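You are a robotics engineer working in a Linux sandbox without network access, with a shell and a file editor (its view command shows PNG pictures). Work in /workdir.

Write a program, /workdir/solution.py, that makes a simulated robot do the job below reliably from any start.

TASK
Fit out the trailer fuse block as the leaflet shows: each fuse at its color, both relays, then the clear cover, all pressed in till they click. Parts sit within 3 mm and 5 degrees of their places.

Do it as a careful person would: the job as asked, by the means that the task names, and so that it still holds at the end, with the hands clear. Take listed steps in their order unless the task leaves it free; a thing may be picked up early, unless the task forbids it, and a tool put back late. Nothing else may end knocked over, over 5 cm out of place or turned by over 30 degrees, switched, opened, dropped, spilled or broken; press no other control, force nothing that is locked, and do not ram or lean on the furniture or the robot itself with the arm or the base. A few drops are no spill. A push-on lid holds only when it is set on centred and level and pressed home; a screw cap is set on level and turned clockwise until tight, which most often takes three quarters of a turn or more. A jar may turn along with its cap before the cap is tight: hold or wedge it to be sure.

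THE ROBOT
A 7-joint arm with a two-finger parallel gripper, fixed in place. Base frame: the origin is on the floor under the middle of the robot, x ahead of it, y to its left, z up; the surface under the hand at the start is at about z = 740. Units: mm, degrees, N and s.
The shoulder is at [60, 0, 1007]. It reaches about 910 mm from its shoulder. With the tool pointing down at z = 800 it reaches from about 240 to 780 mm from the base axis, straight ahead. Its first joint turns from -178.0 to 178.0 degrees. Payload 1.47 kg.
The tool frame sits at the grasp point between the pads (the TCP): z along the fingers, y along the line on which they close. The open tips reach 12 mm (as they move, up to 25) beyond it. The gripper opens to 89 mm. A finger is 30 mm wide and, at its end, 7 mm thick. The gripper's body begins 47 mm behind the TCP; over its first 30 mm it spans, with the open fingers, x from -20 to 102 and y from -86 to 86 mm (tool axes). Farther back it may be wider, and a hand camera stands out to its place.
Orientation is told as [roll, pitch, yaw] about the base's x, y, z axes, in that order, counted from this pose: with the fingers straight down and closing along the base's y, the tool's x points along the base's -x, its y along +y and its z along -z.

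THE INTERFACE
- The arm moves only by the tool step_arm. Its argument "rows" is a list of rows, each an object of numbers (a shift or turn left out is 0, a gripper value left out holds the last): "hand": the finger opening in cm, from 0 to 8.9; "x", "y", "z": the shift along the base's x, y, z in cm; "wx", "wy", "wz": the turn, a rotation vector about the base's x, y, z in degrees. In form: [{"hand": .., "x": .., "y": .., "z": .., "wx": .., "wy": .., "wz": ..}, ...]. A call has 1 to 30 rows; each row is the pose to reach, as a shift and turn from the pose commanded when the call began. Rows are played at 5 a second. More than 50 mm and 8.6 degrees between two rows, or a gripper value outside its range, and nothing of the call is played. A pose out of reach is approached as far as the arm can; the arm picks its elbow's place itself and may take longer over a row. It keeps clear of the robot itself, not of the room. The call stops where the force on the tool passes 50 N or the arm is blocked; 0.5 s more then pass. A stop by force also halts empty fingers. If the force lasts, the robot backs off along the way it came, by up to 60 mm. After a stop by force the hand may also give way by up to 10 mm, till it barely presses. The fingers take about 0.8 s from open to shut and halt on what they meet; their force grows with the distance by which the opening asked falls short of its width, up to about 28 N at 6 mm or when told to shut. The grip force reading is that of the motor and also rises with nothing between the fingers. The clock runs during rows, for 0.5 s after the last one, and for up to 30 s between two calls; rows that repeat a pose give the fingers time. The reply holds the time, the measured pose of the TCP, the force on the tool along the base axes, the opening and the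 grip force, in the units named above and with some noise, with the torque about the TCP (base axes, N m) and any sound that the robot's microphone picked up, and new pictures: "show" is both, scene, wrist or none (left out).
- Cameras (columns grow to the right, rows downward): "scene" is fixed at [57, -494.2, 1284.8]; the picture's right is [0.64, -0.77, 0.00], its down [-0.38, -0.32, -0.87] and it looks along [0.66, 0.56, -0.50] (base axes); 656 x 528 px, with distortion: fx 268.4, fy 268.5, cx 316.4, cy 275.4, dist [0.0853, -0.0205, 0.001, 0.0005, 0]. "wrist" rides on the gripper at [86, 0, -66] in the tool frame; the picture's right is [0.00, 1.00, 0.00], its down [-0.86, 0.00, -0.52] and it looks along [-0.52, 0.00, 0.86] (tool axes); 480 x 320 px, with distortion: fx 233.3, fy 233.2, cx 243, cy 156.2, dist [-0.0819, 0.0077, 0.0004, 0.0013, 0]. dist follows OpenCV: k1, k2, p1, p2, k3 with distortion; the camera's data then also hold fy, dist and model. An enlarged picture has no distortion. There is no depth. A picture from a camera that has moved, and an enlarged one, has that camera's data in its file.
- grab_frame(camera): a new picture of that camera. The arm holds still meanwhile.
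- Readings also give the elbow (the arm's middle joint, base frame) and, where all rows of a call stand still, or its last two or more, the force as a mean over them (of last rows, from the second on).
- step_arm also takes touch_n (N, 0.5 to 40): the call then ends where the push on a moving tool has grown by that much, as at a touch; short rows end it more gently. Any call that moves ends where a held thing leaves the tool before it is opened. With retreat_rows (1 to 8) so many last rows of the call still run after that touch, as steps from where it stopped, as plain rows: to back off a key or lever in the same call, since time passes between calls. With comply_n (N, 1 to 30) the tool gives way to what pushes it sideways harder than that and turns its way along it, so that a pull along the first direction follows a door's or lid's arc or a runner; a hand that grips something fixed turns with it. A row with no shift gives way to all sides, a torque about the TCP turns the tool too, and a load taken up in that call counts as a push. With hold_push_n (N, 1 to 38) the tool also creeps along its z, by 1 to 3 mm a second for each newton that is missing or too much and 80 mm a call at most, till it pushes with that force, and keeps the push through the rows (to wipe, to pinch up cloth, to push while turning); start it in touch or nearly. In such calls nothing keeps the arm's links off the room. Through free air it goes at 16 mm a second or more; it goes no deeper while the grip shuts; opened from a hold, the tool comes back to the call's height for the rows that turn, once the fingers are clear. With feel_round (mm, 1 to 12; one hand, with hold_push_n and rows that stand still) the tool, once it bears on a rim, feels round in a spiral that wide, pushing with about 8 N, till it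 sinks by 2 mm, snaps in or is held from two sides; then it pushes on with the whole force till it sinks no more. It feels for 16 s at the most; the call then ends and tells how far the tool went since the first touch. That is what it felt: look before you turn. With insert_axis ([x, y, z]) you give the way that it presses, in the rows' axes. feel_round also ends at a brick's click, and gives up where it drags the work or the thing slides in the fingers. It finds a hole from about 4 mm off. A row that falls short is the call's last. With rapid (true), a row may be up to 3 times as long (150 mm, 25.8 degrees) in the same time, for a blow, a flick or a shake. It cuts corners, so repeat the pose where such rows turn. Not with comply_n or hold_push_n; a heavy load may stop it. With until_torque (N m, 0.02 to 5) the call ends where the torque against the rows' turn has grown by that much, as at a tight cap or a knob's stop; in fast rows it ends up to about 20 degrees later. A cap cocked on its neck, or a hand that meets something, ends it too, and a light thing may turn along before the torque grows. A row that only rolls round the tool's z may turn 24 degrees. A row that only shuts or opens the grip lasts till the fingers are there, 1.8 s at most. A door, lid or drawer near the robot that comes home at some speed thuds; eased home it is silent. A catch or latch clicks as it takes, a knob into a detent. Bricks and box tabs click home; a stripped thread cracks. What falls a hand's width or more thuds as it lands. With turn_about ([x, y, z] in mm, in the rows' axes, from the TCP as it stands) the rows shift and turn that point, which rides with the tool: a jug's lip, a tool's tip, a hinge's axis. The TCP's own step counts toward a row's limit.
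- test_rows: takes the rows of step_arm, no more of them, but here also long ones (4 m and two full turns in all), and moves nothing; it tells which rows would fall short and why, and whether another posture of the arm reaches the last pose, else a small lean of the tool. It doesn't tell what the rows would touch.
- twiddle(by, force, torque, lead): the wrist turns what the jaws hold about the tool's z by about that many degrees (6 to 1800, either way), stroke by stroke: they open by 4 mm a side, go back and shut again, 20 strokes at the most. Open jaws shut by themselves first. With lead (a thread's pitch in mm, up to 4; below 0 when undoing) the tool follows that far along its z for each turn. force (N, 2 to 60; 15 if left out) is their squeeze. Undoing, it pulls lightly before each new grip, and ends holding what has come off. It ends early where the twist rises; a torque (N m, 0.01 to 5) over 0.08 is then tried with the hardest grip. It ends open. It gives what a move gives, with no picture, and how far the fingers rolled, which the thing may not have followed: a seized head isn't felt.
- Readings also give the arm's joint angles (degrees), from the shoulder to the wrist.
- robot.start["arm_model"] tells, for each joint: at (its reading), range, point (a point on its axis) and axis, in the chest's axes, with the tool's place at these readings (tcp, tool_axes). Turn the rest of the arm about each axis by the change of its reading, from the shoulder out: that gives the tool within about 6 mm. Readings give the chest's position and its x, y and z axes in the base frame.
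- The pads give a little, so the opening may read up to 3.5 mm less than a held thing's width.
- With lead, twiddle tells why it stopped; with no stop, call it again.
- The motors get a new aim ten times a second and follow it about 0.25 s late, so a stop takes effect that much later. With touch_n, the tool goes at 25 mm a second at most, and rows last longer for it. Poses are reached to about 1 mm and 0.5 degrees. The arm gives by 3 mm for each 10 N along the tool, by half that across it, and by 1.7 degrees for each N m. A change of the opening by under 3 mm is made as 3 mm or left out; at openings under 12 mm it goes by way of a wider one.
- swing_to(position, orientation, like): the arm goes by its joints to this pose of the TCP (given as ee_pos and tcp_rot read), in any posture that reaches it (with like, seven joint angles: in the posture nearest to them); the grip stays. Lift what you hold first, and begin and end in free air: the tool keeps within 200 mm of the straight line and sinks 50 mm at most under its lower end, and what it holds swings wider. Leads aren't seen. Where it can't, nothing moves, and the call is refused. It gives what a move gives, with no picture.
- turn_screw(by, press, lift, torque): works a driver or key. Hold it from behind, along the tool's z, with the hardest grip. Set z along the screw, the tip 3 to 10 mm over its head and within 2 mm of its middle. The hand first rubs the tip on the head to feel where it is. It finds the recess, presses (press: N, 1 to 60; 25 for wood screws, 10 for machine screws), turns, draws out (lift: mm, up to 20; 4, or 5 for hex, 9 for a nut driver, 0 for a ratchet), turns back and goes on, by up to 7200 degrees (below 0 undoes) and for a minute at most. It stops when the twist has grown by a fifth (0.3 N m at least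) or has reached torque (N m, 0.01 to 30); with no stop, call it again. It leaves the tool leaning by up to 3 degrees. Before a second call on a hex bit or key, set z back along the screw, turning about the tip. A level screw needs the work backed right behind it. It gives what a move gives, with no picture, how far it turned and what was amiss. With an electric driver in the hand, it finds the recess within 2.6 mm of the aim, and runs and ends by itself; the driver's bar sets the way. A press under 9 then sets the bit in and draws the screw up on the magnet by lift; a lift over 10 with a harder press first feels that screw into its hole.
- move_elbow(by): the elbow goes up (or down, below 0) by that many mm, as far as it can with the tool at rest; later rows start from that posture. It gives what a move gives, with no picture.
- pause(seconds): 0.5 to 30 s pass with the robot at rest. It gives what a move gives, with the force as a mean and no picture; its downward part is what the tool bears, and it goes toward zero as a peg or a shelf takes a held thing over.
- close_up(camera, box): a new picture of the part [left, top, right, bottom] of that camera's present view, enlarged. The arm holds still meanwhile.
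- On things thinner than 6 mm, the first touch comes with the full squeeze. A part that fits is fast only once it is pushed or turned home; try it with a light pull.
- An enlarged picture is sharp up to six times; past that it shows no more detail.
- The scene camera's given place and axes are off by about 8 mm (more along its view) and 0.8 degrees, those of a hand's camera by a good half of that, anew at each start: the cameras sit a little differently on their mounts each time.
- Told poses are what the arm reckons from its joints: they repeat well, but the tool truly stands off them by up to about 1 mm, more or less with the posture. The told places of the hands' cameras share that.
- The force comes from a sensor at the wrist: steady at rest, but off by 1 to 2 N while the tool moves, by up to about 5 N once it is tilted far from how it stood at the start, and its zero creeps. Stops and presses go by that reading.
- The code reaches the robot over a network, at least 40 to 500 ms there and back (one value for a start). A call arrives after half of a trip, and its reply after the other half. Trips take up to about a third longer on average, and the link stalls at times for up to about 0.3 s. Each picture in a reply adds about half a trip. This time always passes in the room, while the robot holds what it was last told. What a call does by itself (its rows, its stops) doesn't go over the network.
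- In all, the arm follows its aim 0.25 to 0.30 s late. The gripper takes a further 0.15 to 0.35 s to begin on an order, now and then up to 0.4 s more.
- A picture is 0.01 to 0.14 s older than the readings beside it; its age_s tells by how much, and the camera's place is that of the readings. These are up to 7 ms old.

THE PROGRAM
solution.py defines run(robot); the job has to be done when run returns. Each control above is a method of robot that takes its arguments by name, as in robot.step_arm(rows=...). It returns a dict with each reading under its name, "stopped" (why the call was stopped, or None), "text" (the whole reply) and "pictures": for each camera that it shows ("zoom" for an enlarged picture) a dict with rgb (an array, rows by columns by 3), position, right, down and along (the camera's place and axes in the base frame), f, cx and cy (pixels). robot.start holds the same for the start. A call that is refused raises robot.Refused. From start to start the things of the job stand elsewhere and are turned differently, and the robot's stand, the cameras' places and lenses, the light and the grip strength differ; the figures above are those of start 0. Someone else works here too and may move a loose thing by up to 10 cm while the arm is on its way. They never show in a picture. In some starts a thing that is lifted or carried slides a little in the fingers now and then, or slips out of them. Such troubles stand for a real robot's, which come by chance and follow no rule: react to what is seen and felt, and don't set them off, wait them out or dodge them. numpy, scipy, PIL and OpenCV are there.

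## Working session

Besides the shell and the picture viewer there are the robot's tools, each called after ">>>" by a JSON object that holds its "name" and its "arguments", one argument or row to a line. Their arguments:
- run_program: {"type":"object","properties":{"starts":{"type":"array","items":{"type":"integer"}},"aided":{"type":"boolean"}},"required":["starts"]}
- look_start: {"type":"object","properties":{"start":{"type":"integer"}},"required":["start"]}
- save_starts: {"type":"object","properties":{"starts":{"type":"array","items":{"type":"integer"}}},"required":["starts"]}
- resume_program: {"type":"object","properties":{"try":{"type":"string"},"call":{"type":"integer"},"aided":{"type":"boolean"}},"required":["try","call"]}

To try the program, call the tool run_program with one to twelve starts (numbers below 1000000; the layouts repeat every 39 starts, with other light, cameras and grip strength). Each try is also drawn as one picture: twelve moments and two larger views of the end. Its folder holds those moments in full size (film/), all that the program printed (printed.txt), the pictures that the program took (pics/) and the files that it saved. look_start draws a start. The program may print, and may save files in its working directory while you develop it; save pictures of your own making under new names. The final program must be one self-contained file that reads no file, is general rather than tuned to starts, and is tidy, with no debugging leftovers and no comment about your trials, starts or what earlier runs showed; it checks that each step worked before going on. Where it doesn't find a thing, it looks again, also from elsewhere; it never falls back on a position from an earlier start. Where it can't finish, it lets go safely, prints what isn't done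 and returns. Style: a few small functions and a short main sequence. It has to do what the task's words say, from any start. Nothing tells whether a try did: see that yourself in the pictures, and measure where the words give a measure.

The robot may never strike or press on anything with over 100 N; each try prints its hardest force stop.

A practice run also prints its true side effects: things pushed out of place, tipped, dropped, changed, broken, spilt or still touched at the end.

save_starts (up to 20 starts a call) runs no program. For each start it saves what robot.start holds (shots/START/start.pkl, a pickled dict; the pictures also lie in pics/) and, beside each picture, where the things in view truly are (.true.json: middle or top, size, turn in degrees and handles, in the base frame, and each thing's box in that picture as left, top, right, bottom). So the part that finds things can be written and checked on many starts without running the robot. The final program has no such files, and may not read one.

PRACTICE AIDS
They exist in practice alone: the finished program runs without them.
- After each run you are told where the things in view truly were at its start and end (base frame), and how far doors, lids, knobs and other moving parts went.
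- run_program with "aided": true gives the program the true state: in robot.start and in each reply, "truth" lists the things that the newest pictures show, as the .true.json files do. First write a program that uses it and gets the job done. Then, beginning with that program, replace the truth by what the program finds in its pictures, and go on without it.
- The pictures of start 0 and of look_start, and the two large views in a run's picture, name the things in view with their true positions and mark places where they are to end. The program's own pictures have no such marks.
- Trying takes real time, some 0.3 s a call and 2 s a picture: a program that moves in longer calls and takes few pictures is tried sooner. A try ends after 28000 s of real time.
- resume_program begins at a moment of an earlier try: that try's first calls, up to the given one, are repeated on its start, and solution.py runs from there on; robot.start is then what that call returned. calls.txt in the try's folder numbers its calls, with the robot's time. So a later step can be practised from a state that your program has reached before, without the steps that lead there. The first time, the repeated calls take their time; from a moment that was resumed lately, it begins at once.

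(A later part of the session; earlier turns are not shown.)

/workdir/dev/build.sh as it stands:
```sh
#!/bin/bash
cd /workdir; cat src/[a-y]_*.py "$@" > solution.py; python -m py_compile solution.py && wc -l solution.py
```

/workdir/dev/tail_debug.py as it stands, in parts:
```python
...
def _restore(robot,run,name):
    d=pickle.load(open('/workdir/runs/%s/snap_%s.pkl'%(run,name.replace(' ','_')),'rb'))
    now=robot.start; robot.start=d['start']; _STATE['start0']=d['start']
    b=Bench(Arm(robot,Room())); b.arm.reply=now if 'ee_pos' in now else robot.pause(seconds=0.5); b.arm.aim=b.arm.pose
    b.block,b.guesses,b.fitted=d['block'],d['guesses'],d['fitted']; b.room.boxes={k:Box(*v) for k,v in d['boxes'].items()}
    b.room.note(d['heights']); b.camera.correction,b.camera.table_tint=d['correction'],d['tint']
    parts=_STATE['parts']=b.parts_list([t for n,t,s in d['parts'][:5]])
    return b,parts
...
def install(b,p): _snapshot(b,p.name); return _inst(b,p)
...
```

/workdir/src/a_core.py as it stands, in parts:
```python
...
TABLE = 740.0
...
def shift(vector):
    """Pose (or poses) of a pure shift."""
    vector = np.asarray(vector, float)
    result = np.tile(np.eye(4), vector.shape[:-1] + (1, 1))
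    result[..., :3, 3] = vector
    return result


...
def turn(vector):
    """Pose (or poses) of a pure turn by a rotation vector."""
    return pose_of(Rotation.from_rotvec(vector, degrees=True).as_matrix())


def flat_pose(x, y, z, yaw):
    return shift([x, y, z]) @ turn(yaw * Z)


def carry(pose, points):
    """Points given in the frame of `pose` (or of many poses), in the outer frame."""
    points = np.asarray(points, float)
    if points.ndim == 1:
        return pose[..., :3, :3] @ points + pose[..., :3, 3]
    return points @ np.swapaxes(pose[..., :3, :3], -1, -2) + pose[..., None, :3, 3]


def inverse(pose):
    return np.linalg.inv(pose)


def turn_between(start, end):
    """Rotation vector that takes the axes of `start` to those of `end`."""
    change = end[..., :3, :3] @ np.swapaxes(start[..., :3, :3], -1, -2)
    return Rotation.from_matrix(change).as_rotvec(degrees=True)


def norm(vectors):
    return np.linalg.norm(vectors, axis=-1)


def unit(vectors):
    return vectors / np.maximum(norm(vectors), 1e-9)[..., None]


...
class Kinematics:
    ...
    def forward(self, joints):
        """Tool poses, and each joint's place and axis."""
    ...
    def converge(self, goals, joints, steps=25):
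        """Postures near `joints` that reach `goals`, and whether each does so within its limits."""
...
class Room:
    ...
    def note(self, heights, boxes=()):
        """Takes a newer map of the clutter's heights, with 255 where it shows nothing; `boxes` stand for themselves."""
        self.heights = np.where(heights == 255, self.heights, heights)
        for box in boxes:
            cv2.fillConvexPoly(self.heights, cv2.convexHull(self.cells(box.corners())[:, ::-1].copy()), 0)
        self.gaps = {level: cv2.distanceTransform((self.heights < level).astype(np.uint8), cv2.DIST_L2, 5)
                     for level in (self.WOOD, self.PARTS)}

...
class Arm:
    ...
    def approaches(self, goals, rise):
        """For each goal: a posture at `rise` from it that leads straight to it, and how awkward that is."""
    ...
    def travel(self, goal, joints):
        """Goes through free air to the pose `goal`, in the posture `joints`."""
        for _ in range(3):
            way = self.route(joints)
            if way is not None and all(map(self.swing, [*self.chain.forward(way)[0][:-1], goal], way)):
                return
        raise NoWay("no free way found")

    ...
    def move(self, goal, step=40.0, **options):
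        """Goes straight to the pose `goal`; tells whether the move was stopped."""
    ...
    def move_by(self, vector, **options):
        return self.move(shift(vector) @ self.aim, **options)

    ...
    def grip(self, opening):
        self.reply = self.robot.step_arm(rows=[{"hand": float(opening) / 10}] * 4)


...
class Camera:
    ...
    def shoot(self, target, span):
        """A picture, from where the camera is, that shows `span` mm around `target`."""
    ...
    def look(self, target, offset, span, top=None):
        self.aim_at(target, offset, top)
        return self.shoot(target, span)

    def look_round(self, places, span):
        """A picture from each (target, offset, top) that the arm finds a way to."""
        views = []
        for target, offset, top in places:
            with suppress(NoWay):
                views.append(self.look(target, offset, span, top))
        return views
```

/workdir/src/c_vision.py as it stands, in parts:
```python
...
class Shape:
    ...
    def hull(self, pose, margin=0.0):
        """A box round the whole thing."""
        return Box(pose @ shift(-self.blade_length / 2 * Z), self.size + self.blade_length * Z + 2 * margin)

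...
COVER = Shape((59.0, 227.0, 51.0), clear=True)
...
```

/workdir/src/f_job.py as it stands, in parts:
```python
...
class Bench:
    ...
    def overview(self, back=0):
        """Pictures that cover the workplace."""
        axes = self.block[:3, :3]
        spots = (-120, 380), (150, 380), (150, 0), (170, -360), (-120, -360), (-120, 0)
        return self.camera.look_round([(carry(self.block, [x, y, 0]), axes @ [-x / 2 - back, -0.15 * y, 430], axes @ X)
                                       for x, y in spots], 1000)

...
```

View /workdir/pics/m.png

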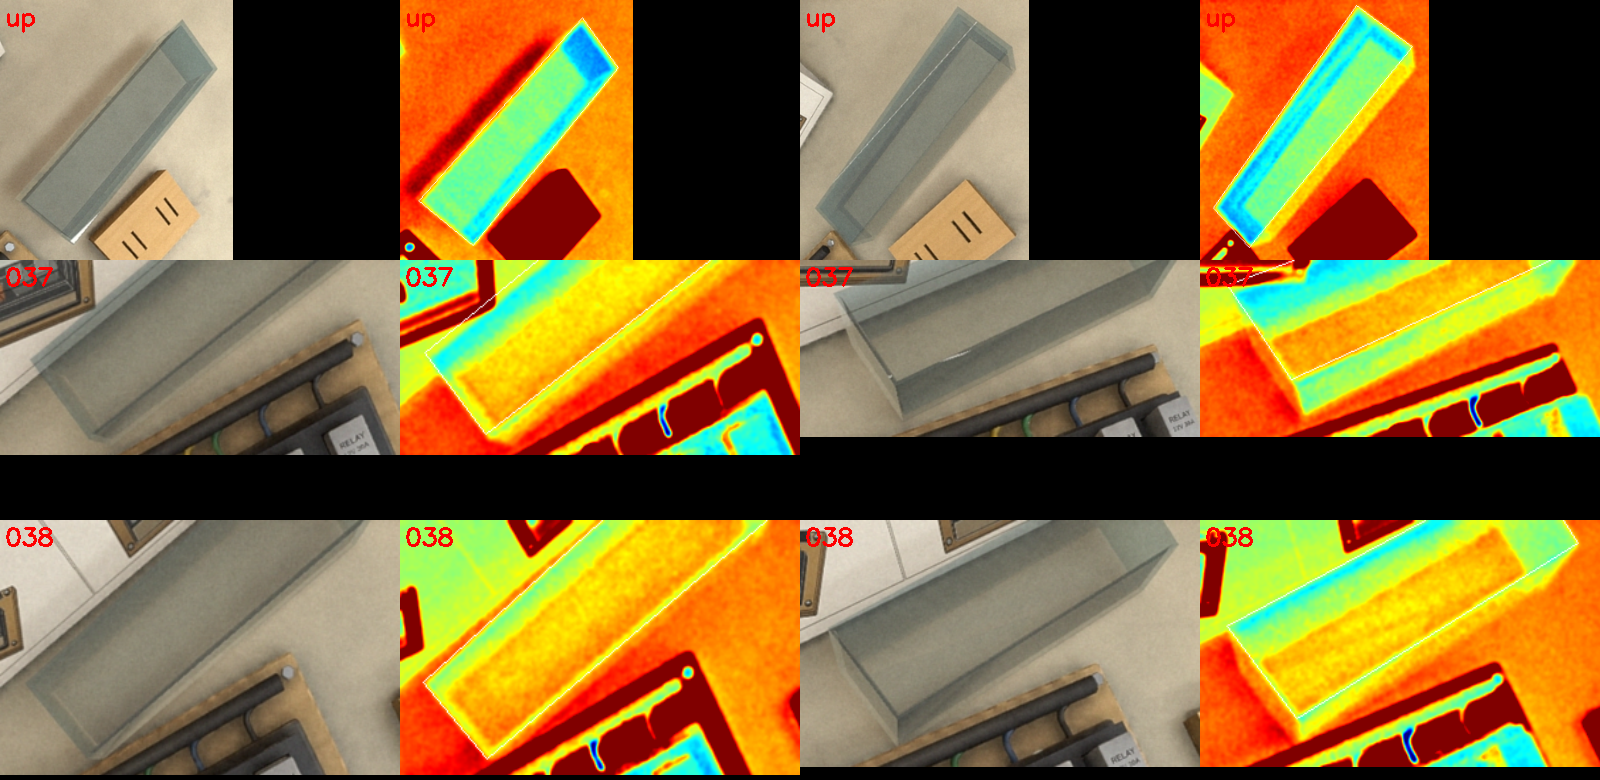

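```bash
cd /workdir && cat > dev/exp5.py <<'E'

def _experiment(robot):
    dx,dy,dz,yaw,roll,go=map(float,open('/workdir/dev/param.txt').read().split())
    b,parts=_restore(robot,'033_start18','cover'); arm=b.arm; part=parts[-1]
    b.room.boxes.pop('cover',None); b.room.note(b.room.heights,[COVER.hull(flat_pose(655,-515,765.5,7),8)])
    held=shift([-5.3,0,22.6])@turn(np.array([110,110,29.]))
    arm.move_by(110*Z,step=10)
    q0=np.array([-22,21,8,110,-44,49,104.]); t0=arm.chain.forward(q0[None])[0][0]
    g=min((b.block@flat_pose(dx,dy,107+dz,yaw+k)@inverse(held) for k in (0,180)),key=lambda g:norm(turn_between(g,t0)))
    g=g@held@turn(roll*Y)@inverse(held)
    arm.travel(shift(60*Z)@g,arm.approaches(g[None],60*Z)[0][0] if roll else arm.chain.converge((shift(60*Z)@g)[None],q0[None])[0][0]); arm.move(g)
    arm.grip(80); arm.grip(80)
    if roll: arm.move(arm.aim@shift(-60*Z))
    arm.move_by(60*Z); arm.grip(0)
    c=(g@held)[:3,3]; b.guesses['cover'][0]=np.r_[c[:2],TABLE+25]
    def truth():
        th=_PICS[-1][2]; th=th['things'] if isinstance(th,dict) else th
        return [t for t in th if 'cover' in t['name']]
    b.camera.look(np.r_[c[:2],TABLE+25],np.array([0,0,370.]),1000); th=truth()
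    print('LANDED',[(carry(inverse(b.block),t['centre']).round().tolist(),t['yaw'],t['tilt']) for t in th])
    if go: print('installed',install(b,part))
    else:
        guess=np.r_[th[0]['centre'][:2],TABLE+35]; b.camera.look(guess,370*Z,1000); b.camera.shoot(guess,290)
        outward = unit((guess - arm.chain.shoulder) * [1, 1, 0])
        b.camera.look_round([(guess, side * np.cross(Z, outward) - 50 * outward + 290 * Z, None) for side in (125, -125)], 290)
        b.overview()
E
echo "4 -25 5 2 0 0" > dev/param.txt; dev/build.sh dev/tail_debug.py dev/exp5.py
```

```text
1481 solution.py
```

>>> {"name": "resume_program", "arguments": {
  "try": "033_start18",
  "call": 524,
  "aided": true
}}

```text
start 18: the program crashed; ended at 974 s after 11 calls; force stops 0; side effects: none; picture: runs/039_start18/film.png
truly, at the start (base frame, mm): red fuse middle [559.0, 135.0, 765.0], turned 90.0 degrees; yellow fuse middle [688.0, 40.0, 744.0], turned -94.0 degrees; green fuse middle [458.0, -31.0, 744.0], turned -160.0 degrees; orange fuse middle [661.0, -59.0, 744.0], turned 163.0 degrees; blue fuse middle [400.0, -172.0, 744.0], turned -144.0 degrees; relay middle [452.0, -348.0, 752.0], turned -27.0 degrees; relay middle [395.0, -435.0, 752.0], turned -144.0 degrees; fuse block cover middle [655.0, -515.0, 765.0], turned -83.0 degrees; purple fuse middle [590.0, 68.0, 765.0], turned -90.0 degrees; fuse holder middle [590.0, 50.0, 750.0], turned -90.0 degrees
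truly, at the end (base frame, mm): 
LANDED []
Traceback (most recent call last):
  File "solution.py", line 1446, in run
    try: globals().get('_experiment',_run)(_Robot(robot))
         ~~~~~~~~~~~~~~~~~~~~~~~~~~~~~~~~~^^^^^^^^^^^^^^^
  File "solution.py", line 1478, in _experiment
    guess=np.r_[th[0]['centre'][:2],TABLE+35]; b.camera.look(guess,370*Z,1000); b.camera.shoot(guess,290)
                ~~^^^
IndexError: list index out of range
```

```bash
cd /workdir && echo "0 -110 5 0 0 0" > dev/param.txt
```

```text
(no output)
```

>>> {"name": "resume_program", "arguments": {
  "try": "033_start18",
  "call": 524,
  "aided": true
}}

```text
start 18: the program ran to its end; ended at 1015 s after 45 calls; force stops 0; side effects: none; picture: runs/040_start18/film.png
truly, at the start (base frame, mm): red fuse middle [559.0, 135.0, 765.0], turned 90.0 degrees; yellow fuse middle [688.0, 40.0, 744.0], turned -94.0 degrees; green fuse middle [458.0, -31.0, 744.0], turned -160.0 degrees; orange fuse middle [661.0, -59.0, 744.0], turned 163.0 degrees; blue fuse middle [400.0, -172.0, 744.0], turned -144.0 degrees; relay middle [452.0, -348.0, 752.0], turned -27.0 degrees; relay middle [395.0, -435.0, 752.0], turned -144.0 degrees; fuse block cover middle [655.0, -515.0, 765.0], turned -83.0 degrees; purple fuse middle [590.0, 68.0, 765.0], turned -90.0 degrees; fuse holder middle [590.0, 50.0, 750.0], turned -90.0 degrees
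truly, at the end (base frame, mm): red fuse middle [580.0, -220.0, 785.0], turned -90.0 degrees; yellow fuse middle [580.0, -196.0, 785.0], turned -90.0 degrees; green fuse middle [580.0, -148.0, 785.0], turned -90.0 degrees; orange fuse middle [580.0, -244.0, 786.0], turned -90.0 degrees; blue fuse middle [580.0, -172.0, 785.0], turned -90.0 degrees; relay middle [580.0, -282.0, 789.0], turned -90.0 degrees; relay middle [580.0, -325.0, 789.0], turned -90.0 degrees; fuse block cover middle [580.0, -341.0, 798.0], turned -89.0 degrees; relay holder middle [555.0, -480.0, 750.0], turned -90.0 degrees
LANDED [([-0.0, -102.0, 58.0], -89.0, 7)]
```

```bash
cd /workdir && echo "-170 40 -30 10 60 0" > dev/param.txt
```

```text
(no output)
```

>>> {"name": "resume_program", "arguments": {
  "try": "033_start18",
  "call": 524,
  "aided": true
}}

```text
start 18: the program ran to its end; ended at 1029 s after 56 calls; force stops 0; side effects: none; picture: runs/041_start18/film.png
truly, at the start (base frame, mm): red fuse middle [559.0, 135.0, 765.0], turned 90.0 degrees; yellow fuse middle [688.0, 40.0, 744.0], turned -94.0 degrees; green fuse middle [458.0, -31.0, 744.0], turned -160.0 degrees; orange fuse middle [661.0, -59.0, 744.0], turned 163.0 degrees; blue fuse middle [400.0, -172.0, 744.0], turned -144.0 degrees; relay middle [452.0, -348.0, 752.0], turned -27.0 degrees; relay middle [395.0, -435.0, 752.0], turned -144.0 degrees; fuse block cover middle [655.0, -515.0, 765.0], turned -83.0 degrees; purple fuse middle [590.0, 68.0, 765.0], turned -90.0 degrees; fuse holder middle [590.0, 50.0, 750.0], turned -90.0 degrees
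truly, at the end (base frame, mm): red fuse middle [580.0, -220.0, 785.0], turned -90.0 degrees; yellow fuse middle [580.0, -196.0, 785.0], turned -90.0 degrees; green fuse middle [580.0, -148.0, 785.0], turned -90.0 degrees; orange fuse middle [580.0, -244.0, 785.0], turned -90.0 degrees; blue fuse middle [580.0, -172.0, 785.0], turned -90.0 degrees; relay middle [580.0, -282.0, 789.0], turned -90.0 degrees; relay middle [580.0, -325.0, 789.0], turned -90.0 degrees; fuse block cover middle [443.0, -195.0, 765.0], turned -80.0 degrees; relay holder middle [555.0, -480.0, 750.0], turned -90.0 degrees
LANDED [([-137.0, 44.0, 25.0], -80.0, 0)]
```

```bash
cd /workdir && echo "0 -2 -5 0 0 0" > dev/param.txt
```

```text
(no output)
```

>>> {"name": "resume_program", "arguments": {
  "try": "033_start18",
  "call": 524,
  "aided": true
}}

```text
start 18: the program ran to its end; ended at 1016 s after 45 calls; force stops 0; side effects: none; picture: runs/042_start18/film.png
truly, at the start (base frame, mm): red fuse middle [559.0, 135.0, 765.0], turned 90.0 degrees; yellow fuse middle [688.0, 40.0, 744.0], turned -94.0 degrees; green fuse middle [458.0, -31.0, 744.0], turned -160.0 degrees; orange fuse middle [661.0, -59.0, 744.0], turned 163.0 degrees; blue fuse middle [400.0, -172.0, 744.0], turned -144.0 degrees; relay middle [452.0, -348.0, 752.0], turned -27.0 degrees; relay middle [395.0, -435.0, 752.0], turned -144.0 degrees; fuse block cover middle [655.0, -515.0, 765.0], turned -83.0 degrees; purple fuse middle [590.0, 68.0, 765.0], turned -90.0 degrees; fuse holder middle [590.0, 50.0, 750.0], turned -90.0 degrees
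truly, at the end (base frame, mm): red fuse middle [580.0, -220.0, 785.0], turned -90.0 degrees; yellow fuse middle [580.0, -196.0, 785.0], turned -90.0 degrees; green fuse middle [580.0, -148.0, 785.0], turned -90.0 degrees; orange fuse middle [580.0, -244.0, 785.0], turned -90.0 degrees; blue fuse middle [580.0, -172.0, 785.0], turned -90.0 degrees; relay middle [580.0, -282.0, 789.0], turned -90.0 degrees; relay middle [580.0, -325.0, 789.0], turned -90.0 degrees; fuse block cover middle [580.0, -240.0, 791.0], turned -90.0 degrees; relay holder middle [555.0, -480.0, 750.0], turned -90.0 degrees
LANDED [([-0.0, -1.0, 51.0], -90.0, 0)]
```

```bash
cd /workdir && wc -l src/*.py && cat dev/build.sh
```

```text
  446 src/a_core.py
   44 src/b_block.py
  216 src/c_vision.py
   57 src/d_find.py
  152 src/e_plan.py
  463 src/f_job.py
 1378 total
#!/bin/bash
cd /workdir; cat src/[a-y]_*.py "$@" > solution.py; python -m py_compile solution.py && wc -l solution.py
```

```bash
cd /workdir && cat src/a_core.py
```

```text
"""Fits out the trailer fuse block: five fuses, two relays, then the clear cover.

Lengths are in mm, angles in degrees, and poses are 4 x 4 matrices in the base frame.
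"""
from contextlib import suppress
from dataclasses import dataclass
from itertools import islice, product

import cv2
import numpy as np
from scipy.optimize import least_squares
from scipy.spatial.transform import Rotation

TABLE = 740.0
X, Y, Z = np.eye(3)
FINGERS_DOWN = np.diag([-1.0, 1.0, -1.0])
NO_LOAD = np.zeros((0, 4))
RANDOM = np.random.default_rng(0)


class Setback(Exception):
    """A step did not work out; the caller looks again and tries anew."""


class NoWay(Setback):
    """The arm found no way to a posture; another posture may do."""


class Wedged(Setback):
    """A fuse sits so tight that its holder lifts with it."""


# ---------------------------------------------------------------- geometry

def shift(vector):
    """Pose (or poses) of a pure shift."""
    vector = np.asarray(vector, float)
    result = np.tile(np.eye(4), vector.shape[:-1] + (1, 1))
    result[..., :3, 3] = vector
    return result


def pose_of(axes, origin=(0, 0, 0)):
    """Pose (or poses) whose axes are the columns of `axes`."""
    result = shift(np.broadcast_to(origin, np.shape(axes)[:-1]))
    result[..., :3, :3] = axes
    return result


def turn(vector):
    """Pose (or poses) of a pure turn by a rotation vector."""
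    return pose_of(Rotation.from_rotvec(vector, degrees=True).as_matrix())


def flat_pose(x, y, z, yaw):
    return shift([x, y, z]) @ turn(yaw * Z)


def carry(pose, points):
    """Points given in the frame of `pose` (or of many poses), in the outer frame."""
    points = np.asarray(points, float)
    if points.ndim == 1:
        return pose[..., :3, :3] @ points + pose[..., :3, 3]
    return points @ np.swapaxes(pose[..., :3, :3], -1, -2) + pose[..., None, :3, 3]


def inverse(pose):
    return np.linalg.inv(pose)


def turn_between(start, end):
    """Rotation vector that takes the axes of `start` to those of `end`."""
    change = end[..., :3, :3] @ np.swapaxes(start[..., :3, :3], -1, -2)
    return Rotation.from_matrix(change).as_rotvec(degrees=True)


def norm(vectors):
    return np.linalg.norm(vectors, axis=-1)


def unit(vectors):
    return vectors / np.maximum(norm(vectors), 1e-9)[..., None]


def grid(*axes):
    return np.array(list(product(*axes)), float)


@dataclass
class Box:
    pose: np.ndarray
    size: tuple

    def corners(self):
        return carry(self.pose, grid(*[(-0.5, 0.5)] * 3) * self.size)

    def distance(self, points):
        beyond = np.abs((points - self.pose[:3, 3]) @ self.pose[:3, :3]) - np.divide(self.size, 2)
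        return norm(np.maximum(beyond, 0)) + np.minimum(beyond.max(-1), 0)


# ---------------------------------------------------------------- the robot's body

ELBOW_STOP = -55
BODY = np.array([[0, 0, -66, 22], [0, 0, -150, 42], [0, 0, -190, 45], [-42, 0, -115, 20],
                 [88, 0, -76, 22], [62, 0, -110, 22]])


def tip_length(opening):
    """How far the finger tips reach beyond the TCP."""
    return np.interp(opening, [0, 9, 29, 42, 59, 75, 89], [24.3, 25.3, 25.2, 24.2, 21.5, 17.3, 12])


def finger_balls(opening):
    """Points (x, y, z, radius) on both fingers, in the tool frame."""
    half, tip = opening / 2, tip_length(opening)
    across = np.linspace(-15, 15, 7)
    one = np.vstack([grid(across, half + np.array([0, 7]), tip - np.array([0, 8, 16]), [0]),
                     grid(across[::3], half + np.array([0, 12]), tip - np.array([18, 30, 42]), [0])])
    return np.vstack([one, one * [1, -1, 1, 1]])


def hand_balls(opening):
    """Balls (x, y, z, radius) that cover the gripper behind its fingers, and the camera."""
    half, tip = opening / 2, tip_length(opening)
    one = np.array([[0, half + 8, tip - 50, 16], [0, half + 23, tip - 66, 19], [0, 42, -72, 22],
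                    [0, 22, -112, 39]])
    return np.vstack([one, one * [1, -1, 1, 1], BODY])


class Kinematics:
    """The arm's chain, for many postures at once."""

    def __init__(self, start):
        model = start["arm_model"]
        chest = shift(start["chest position"])
        self.zero = np.array(model["at"])
        self.low, self.high = np.array(model["range"]).T
        self.points = carry(chest, model["point"])
        self.axes = unit(np.array(model["axis"]))
        axes = Rotation.from_matrix(np.transpose(model["tool_axes"])).as_matrix()
        self.tool = chest @ pose_of(axes, model["tcp"])
        self.shoulder = self.points[0]

    def forward(self, joints):
        """Tool poses, and each joint's place and axis."""
        link, points, axes = np.tile(np.eye(4), (len(joints), 1, 1)), [], []
        for point, axis, angle in zip(self.points, self.axes, (joints - self.zero).T):
            points.append(carry(link, point))
            axes.append(link[:, :3, :3] @ axis)
            step = turn(angle[:, None] * axis)
            step[:, :3, 3] = point - step[:, :3, :3] @ point
            link = link @ step
        return link @ self.tool, np.stack(points, 1), np.stack(axes, 1)

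    def converge(self, goals, joints, steps=25):
        """Postures near `joints` that reach `goals`, and whether each does so within its limits."""
        for _ in range(steps):
            tool, points, axes = self.forward(joints)
            error = np.hstack([goals[:, :3, 3] - tool[:, :3, 3], 200 * np.radians(turn_between(tool, goals))])
            rates = np.concatenate([np.cross(axes, tool[:, None, :3, 3] - points), 200 * axes], 2)
            damped = np.swapaxes(rates, 1, 2) @ rates + 60 * np.eye(6)
            change = np.degrees(rates @ np.linalg.solve(damped, error[..., None]))[..., 0]
            change[:, :6] *= np.minimum(1, 25 / (np.abs(change[:, :6]).max(1, keepdims=True) + 1e-9))
            joints = (joints + change + 180) % 360 - 180
        inside = ((joints > self.low + 8) & (joints < self.high - 8)).all(1)
        return joints, inside & (norm(error) < 1) & (joints[:, 3] > 34)

    def postures(self, goals):
        """Several postures for each goal, with how awkward each is (infinite if it is no solution)."""
        wrists = (0, 70), (75, 50), (-75, 50), (0, -40)
        seeds = np.array([[-0.5 * q3, 25, q3, 110, *wrist, 0] for q3 in (0, 35, -35) for wrist in wrists])
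        reach = carry(goals, -240 * Z) - self.shoulder
        joints = np.tile(seeds, (len(goals), 1))
        joints[:, 0] += np.repeat(np.degrees(np.arctan2(reach[:, 1], reach[:, 0])), len(seeds))
        goals = np.repeat(goals, len(seeds), 0)
        tool = self.forward(joints)[0]
        across = np.einsum("ni,nij->nj", goals[:, :3, 0], tool[:, :3, :2])
        joints[:, 6] = np.degrees(np.arctan2(across[:, 1], across[:, 0]))
        joints, solved = self.converge(goals, joints)
        beyond = np.abs(joints - [0, 25, 0, 100, 0, 40, 0]) - [90, 50, 0, 50, 60, 75, 140]
        cost = np.maximum(beyond, 0) @ [1, 4, 0.5, 2, 0.5, 2, 1.5]
        return joints.reshape(-1, len(seeds), 7), np.where(solved, cost, np.inf).reshape(-1, len(seeds))


class Room:
    """What the robot has to keep clear of: the table top, named boxes, and a map of low clutter."""

    MAP, MAP_SIZE = shift([500, 0, TABLE + 20]), (1400, 2200)
    WOOD, PARTS = 21, 48

    def __init__(self):
        self.boxes = {"robot": Box(shift([-100, 0, 900]), (500, 260, 500)),
                      "mast": Box(shift([-350, 0, 1200]), (440, 300, 1200))}
        self.heights = np.full(self.MAP_SIZE, self.WOOD, np.uint8)
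        self.gaps = {self.WOOD: np.zeros(self.MAP_SIZE)}

    def cells(self, points):
        cells = points[..., :2] - self.MAP[:2, 3] + np.divide(self.MAP_SIZE, 2)
        return np.clip(cells, 0, np.subtract(self.MAP_SIZE, 1)).astype(np.int32)

    def note(self, heights, boxes=()):
        """Takes a newer map of the clutter's heights, with 255 where it shows nothing; `boxes` stand for themselves."""
        self.heights = np.where(heights == 255, self.heights, heights)
        for box in boxes:
            cv2.fillConvexPoly(self.heights, cv2.convexHull(self.cells(box.corners())[:, ::-1].copy()), 0)
        self.gaps = {level: cv2.distanceTransform((self.heights < level).astype(np.uint8), cv2.DIST_L2, 5)
                     for level in (self.WOOD, self.PARTS)}

    def clearance(self, centres, radii, ignore=()):
        """Smallest gap between a set of balls (or each of many sets) and the room."""
        above = centres[..., 2] - TABLE
        gap = np.full_like(above, 500) if "table" in ignore else above
        rows, columns = np.moveaxis(self.cells(centres), -1, 0)
        for level, gaps in self.gaps.items():
            gap = np.minimum(gap, np.hypot(gaps[rows, columns], np.maximum(above - level, 0)))
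        for name, box in self.boxes.items():
            if name not in ignore:
                gap = np.minimum(gap, box.distance(centres))
        return (gap - radii).min(-1)


class Arm:
    """Moves the robot and keeps its latest readings."""

    def __init__(self, robot, room):
        self.robot, self.room, self.chain = robot, room, Kinematics(robot.start)
        self.reply = robot.start
        self.aim = self.pose
        self.load, self.refused, self.clicked = NO_LOAD, [], False

    @property
    def pose(self):
        axes = Rotation.from_euler("xyz", self.reply["tcp_rot"], degrees=True).as_matrix()
        return pose_of(axes @ FINGERS_DOWN, self.reply["ee_pos"])

    @property
    def joints(self):
        return np.array(self.reply["joint angles"], float)

    @property
    def opening(self):
        return self.reply["grip_width"]

    def link_clearance(self, points):
        """Gap round the elbow, forearm and wrist, given the joints' places."""
        forearm = points[:, 3, None] + np.linspace(0, 1, 5)[:, None] * (points[:, 5] - points[:, 3])[:, None]
        gap = self.room.clearance(np.concatenate([forearm, points[:, 6:]], 1), 55, ignore=("robot",))
        return np.minimum(gap, points[:, 3, 0] - ELBOW_STOP)

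    def clearance(self, joints):
        """Gap between the room and the arm, with its hand and load, for each posture."""
        tool, points, _ = self.chain.forward(joints)
        tips = grid([0], np.array([-1, 1]) * (self.opening / 2 + 3), [tip_length(self.opening) - 10], [18])
        balls = np.vstack([tips, hand_balls(self.opening), self.load])
        gap = np.minimum(self.room.clearance(carry(tool, balls[:, :3]), balls[:, 3]), self.link_clearance(points))
        for posture in self.refused:
            if np.abs(self.joints - posture).max() > 8:
                gap[np.abs(joints - posture).max(1) < 8] = -np.inf
        return gap

    def approaches(self, goals, rise):
        """For each goal: a posture at `rise` from it that leads straight to it, and how awkward that is."""
        joints, costs = self.chain.postures(goals)
        ends = joints.reshape(-1, 7)
        starts, solved = self.chain.converge(np.repeat(shift(rise) @ goals, joints.shape[1], 0), ends, steps=8)
        solved &= (np.abs(starts - ends).max(1) < 30) & (self.link_clearance(self.chain.forward(ends)[1]) > 8)
        solved &= self.clearance(starts) > -np.inf
        costs = np.where(solved.reshape(costs.shape), costs + 0.05 * norm(joints - self.joints), np.inf)
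        return starts.reshape(joints.shape)[np.arange(len(goals)), costs.argmin(1)], costs.min(1)

    def route(self, goal):
        """Postures along a short, free way to the posture `goal`; None if none is found."""
        ends, along = np.array([self.joints, goal]), np.linspace(0, 1, 25)[:, None]
        first, last = np.maximum(self.clearance(ends), -100) - 3
        margin = np.minimum(30, np.minimum(first + 150 * along, last + 150 * (1 - along)))[:, 0]
        straight = ends[0] + along * (ends[1] - ends[0])
        bows = np.hstack([np.sin(np.pi * along), 0.4 * np.sin(2 * np.pi * along)])
        bend, shortest, way = np.zeros((2, 7)), np.inf, None
        for spread in (0, 8, 16, 12, 8, 6, 25, 16, 12, 8, 5):
            bends = bend + RANDOM.normal(0, spread, (100 if spread else 1, 2, 7))
            ways = straight + bows @ bends
            tool = self.chain.forward(ways.reshape(-1, 7))[0][:, :3, 3].reshape(len(ways), -1, 3)
            faults = (margin - self.clearance(ways.reshape(-1, 7)).reshape(len(ways), -1)).clip(0, 300).sum(1)
            faults += np.maximum(self.chain.low - 2 - ways, ways - self.chain.high - 2).clip(0).sum((1, 2))
            lengths = norm(np.diff(tool, axis=1)).sum(1) + norm(np.diff(ways, axis=1)).sum(1)
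            bend = bends[np.argsort(lengths + 5 * faults)[:4]].mean(0)
            lengths[faults > 0] = np.inf
            if lengths.min() < shortest:
                shortest, way = lengths.min(), ways[lengths.argmin()]
            if way is not None and spread in (0, 6, 5):
                legs = int(max(np.abs(ends[1] - ends[0]) / [30, 30, 40, 30, 50, 50, 120])) + (4 if spread else 1)
                return way[np.linspace(0, 24, legs + 1).round().astype(int)[1:]]
        return None

    def swing(self, pose, posture):
        """Goes by the joints to a pose near by; tells whether the robot accepted that."""
        angles = Rotation.from_matrix(pose[:3, :3] @ FINGERS_DOWN).as_euler("xyz", degrees=True)
        try:
            self.reply = self.robot.swing_to(position=pose[:3, 3].tolist(), orientation=angles.tolist(),
                                             like=posture.tolist())
        except self.robot.Refused:
            self.refused.append(posture)
            return False
        self.aim = self.pose if self.reply["stopped"] else pose
        if self.reply["stopped"]:
            raise Setback(self.reply["stopped"])
        return True

    def travel(self, goal, joints):
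        """Goes through free air to the pose `goal`, in the posture `joints`."""
        for _ in range(3):
            way = self.route(joints)
            if way is not None and all(map(self.swing, [*self.chain.forward(way)[0][:-1], goal], way)):
                return
        raise NoWay("no free way found")

    def play(self, steps, **options):
        """Plays rows of shift and turn, and listens for a click."""
        rows = [dict(zip(("x", "y", "z", "wx", "wy", "wz"), row.tolist())) for row in steps / np.repeat([10, 1], 3)]
        self.reply = self.robot.step_arm(rows=rows, **options)
        self.clicked |= "heard: snap" in self.reply["text"]

    def move(self, goal, step=40.0, **options):
        """Goes straight to the pose `goal`; tells whether the move was stopped."""
        offset, spin = goal[:3, 3] - self.aim[:3, 3], turn_between(self.aim, goal)
        count = int(np.clip(np.ceil(max(norm(offset) / step, norm(spin) / 7)), 1, 29))
        self.play(np.minimum(np.arange(1, count + 2) / count, 1)[:, None] * np.r_[offset, spin], **options)
        if "row's line" in self.reply["text"]:
            share = np.clip((self.pose - self.aim)[:3, 3] @ offset / (offset @ offset + 1e-9), 0, 1)
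            self.aim = pose_of((turn(share * spin) @ self.aim)[:3, :3], self.aim[:3, 3] + share * offset)
        elif self.reply["stopped"] or "out of reach" in self.reply["text"]:
            self.aim = self.pose
        else:
            self.aim = goal
        return bool(self.reply["stopped"])

    def move_by(self, vector, **options):
        return self.move(shift(vector) @ self.aim, **options)

    def push(self, force):
        """Pushes straight down for two seconds, giving way sideways."""
        self.play(np.zeros((10, 6)), hold_push_n=force, comply_n=1.5, insert_axis=[0, 0, -1])
        self.aim = self.pose

    def rock(self, pivot, spin, **options):
        """Turns the tool about the point `pivot`, taking six seconds over it."""
        self.play(np.linspace(0, np.r_[0 * Z, spin], 30), turn_about=(pivot - self.pose[:3, 3]).tolist(), **options)
        self.aim = self.pose

    def grip(self, opening):
        self.reply = self.robot.step_arm(rows=[{"hand": float(opening) / 10}] * 4)


# ---------------------------------------------------------------- the hand camera

class View:
    """An undistorted picture and the place it was taken from."""

    def __init__(self, picture, camera):
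        self.rgb, self.camera = picture["rgb"], camera
        self.told = Camera.told_pose(picture)
        self.focal, self.centre = picture["f"], np.array([picture["cx"], picture["cy"]])

    @property
    def pose(self):
        return self.told @ self.camera.correction

    def project(self, points):
        pose = self.pose
        local = (points - pose[:3, 3]) @ pose[:3, :3]
        return self.centre + self.focal * local[..., :2] / np.maximum(local[..., 2:], 1)

    def laid_flat(self, image, frame, size, scale=1.0, border=255, blend=cv2.INTER_NEAREST):
        """An image of this view laid onto the x-y plane of `frame`: rows run along x, columns along y."""
        lens = np.array([[self.focal, 0, self.centre[0]], [0, self.focal, self.centre[1]], [0, 0, 1]])
        local = inverse(self.pose) @ frame @ shift([(scale - size[0]) / 2, (scale - size[1]) / 2, 0])
        mapping = lens @ (local[:3, [1, 0, 3]] * [scale, scale, 1])
        cells = round(size[1] / scale), round(size[0] / scale)
        return cv2.warpPerspective(image, mapping, cells, flags=blend | cv2.WARP_INVERSE_MAP, borderValue=border)

    def on_level(self, pixels, height):
        """Where the rays through `pixels` meet the level at `height`."""
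        pose, pixels = self.pose, np.asarray(pixels, float)
        rays = np.concatenate([(pixels - self.centre) / self.focal, np.ones_like(pixels[..., :1])], -1) @ pose[:3, :3].T
        return pose[:3, 3] + rays * (height - pose[2, 3]) / rays[..., 2:]


class Camera:
    """Aims the hand camera and takes its pictures."""

    def __init__(self, arm):
        self.arm, self.lens = arm, arm.robot.start["pictures"]["wrist"]
        self.mount = inverse(arm.pose) @ self.told_pose(self.lens)
        self.correction, self.table_tint = np.eye(4), np.zeros(2)

    @staticmethod
    def told_pose(picture):
        axes = np.transpose([picture["right"], picture["down"], picture["along"]])
        return pose_of(Rotation.from_matrix(axes).as_matrix(), picture["position"])

    def shoot(self, target, span):
        """A picture, from where the camera is, that shows `span` mm around `target`."""
        local = carry(inverse(self.arm.pose @ self.mount @ self.correction), target)
        size = np.array(self.lens["rgb"].shape[1::-1])
        half = size / 2 * np.clip(self.lens["f"] * span / local[2] / size[1], 0.1, 0.6)
        middle = np.clip([self.lens["cx"], self.lens["cy"]] + self.lens["f"] * local[:2] / local[2], half, size - half)
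        box = np.r_[middle - half, middle + half].round().astype(int).tolist()
        return View(self.arm.robot.close_up(camera="wrist", box=box)["pictures"]["zoom"], self)

    def aim_at(self, target, offset, top=None):
        """Brings the camera to about `offset` from `target`, which then shows above the fingers.

        `top` is the level direction that is to point to the top of the picture.
        """
        outward = unit((target - self.arm.chain.shoulder) * [1, 1, 0])
        goals, costs = [], []
        for back, up, spin in product((-50, 0, 40, 90, 150, 230), (0, 50), (0, 30, -30, 70, -70)):
            eye = target + offset - back * outward + up * Z
            sight = unit(target - eye)
            right = unit(np.cross(sight, carry(turn(spin * Z), outward if top is None else top)))
            camera = pose_of(np.transpose([right, np.cross(sight, right), sight]), eye) @ turn(-15 * X)
            goals.append(camera @ inverse(self.mount))
            costs.append(abs(back) + up + abs(spin) * (0.5 if top is None else 3))
        joints, awkward = self.arm.chain.postures(np.array(goals))
        costs = awkward + np.array(costs)[:, None] + 0.1 * norm(joints - self.arm.joints)
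        costs[self.arm.clearance(joints.reshape(-1, 7)).reshape(costs.shape) < 30] = np.inf
        for index in np.argsort(costs, None)[:5]:
            goal, posture = np.unravel_index(index, costs.shape)
            with suppress(NoWay):
                if np.isfinite(costs[goal, posture]):
                    self.arm.travel(goals[goal], joints[goal, posture])
                    return self.arm.move(self.arm.aim)
        raise NoWay("no place to look from")

    def look(self, target, offset, span, top=None):
        self.aim_at(target, offset, top)
        return self.shoot(target, span)

    def look_round(self, places, span):
        """A picture from each (target, offset, top) that the arm finds a way to."""
        views = []
        for target, offset, top in places:
            with suppress(NoWay):
                views.append(self.look(target, offset, span, top))
        return views
```

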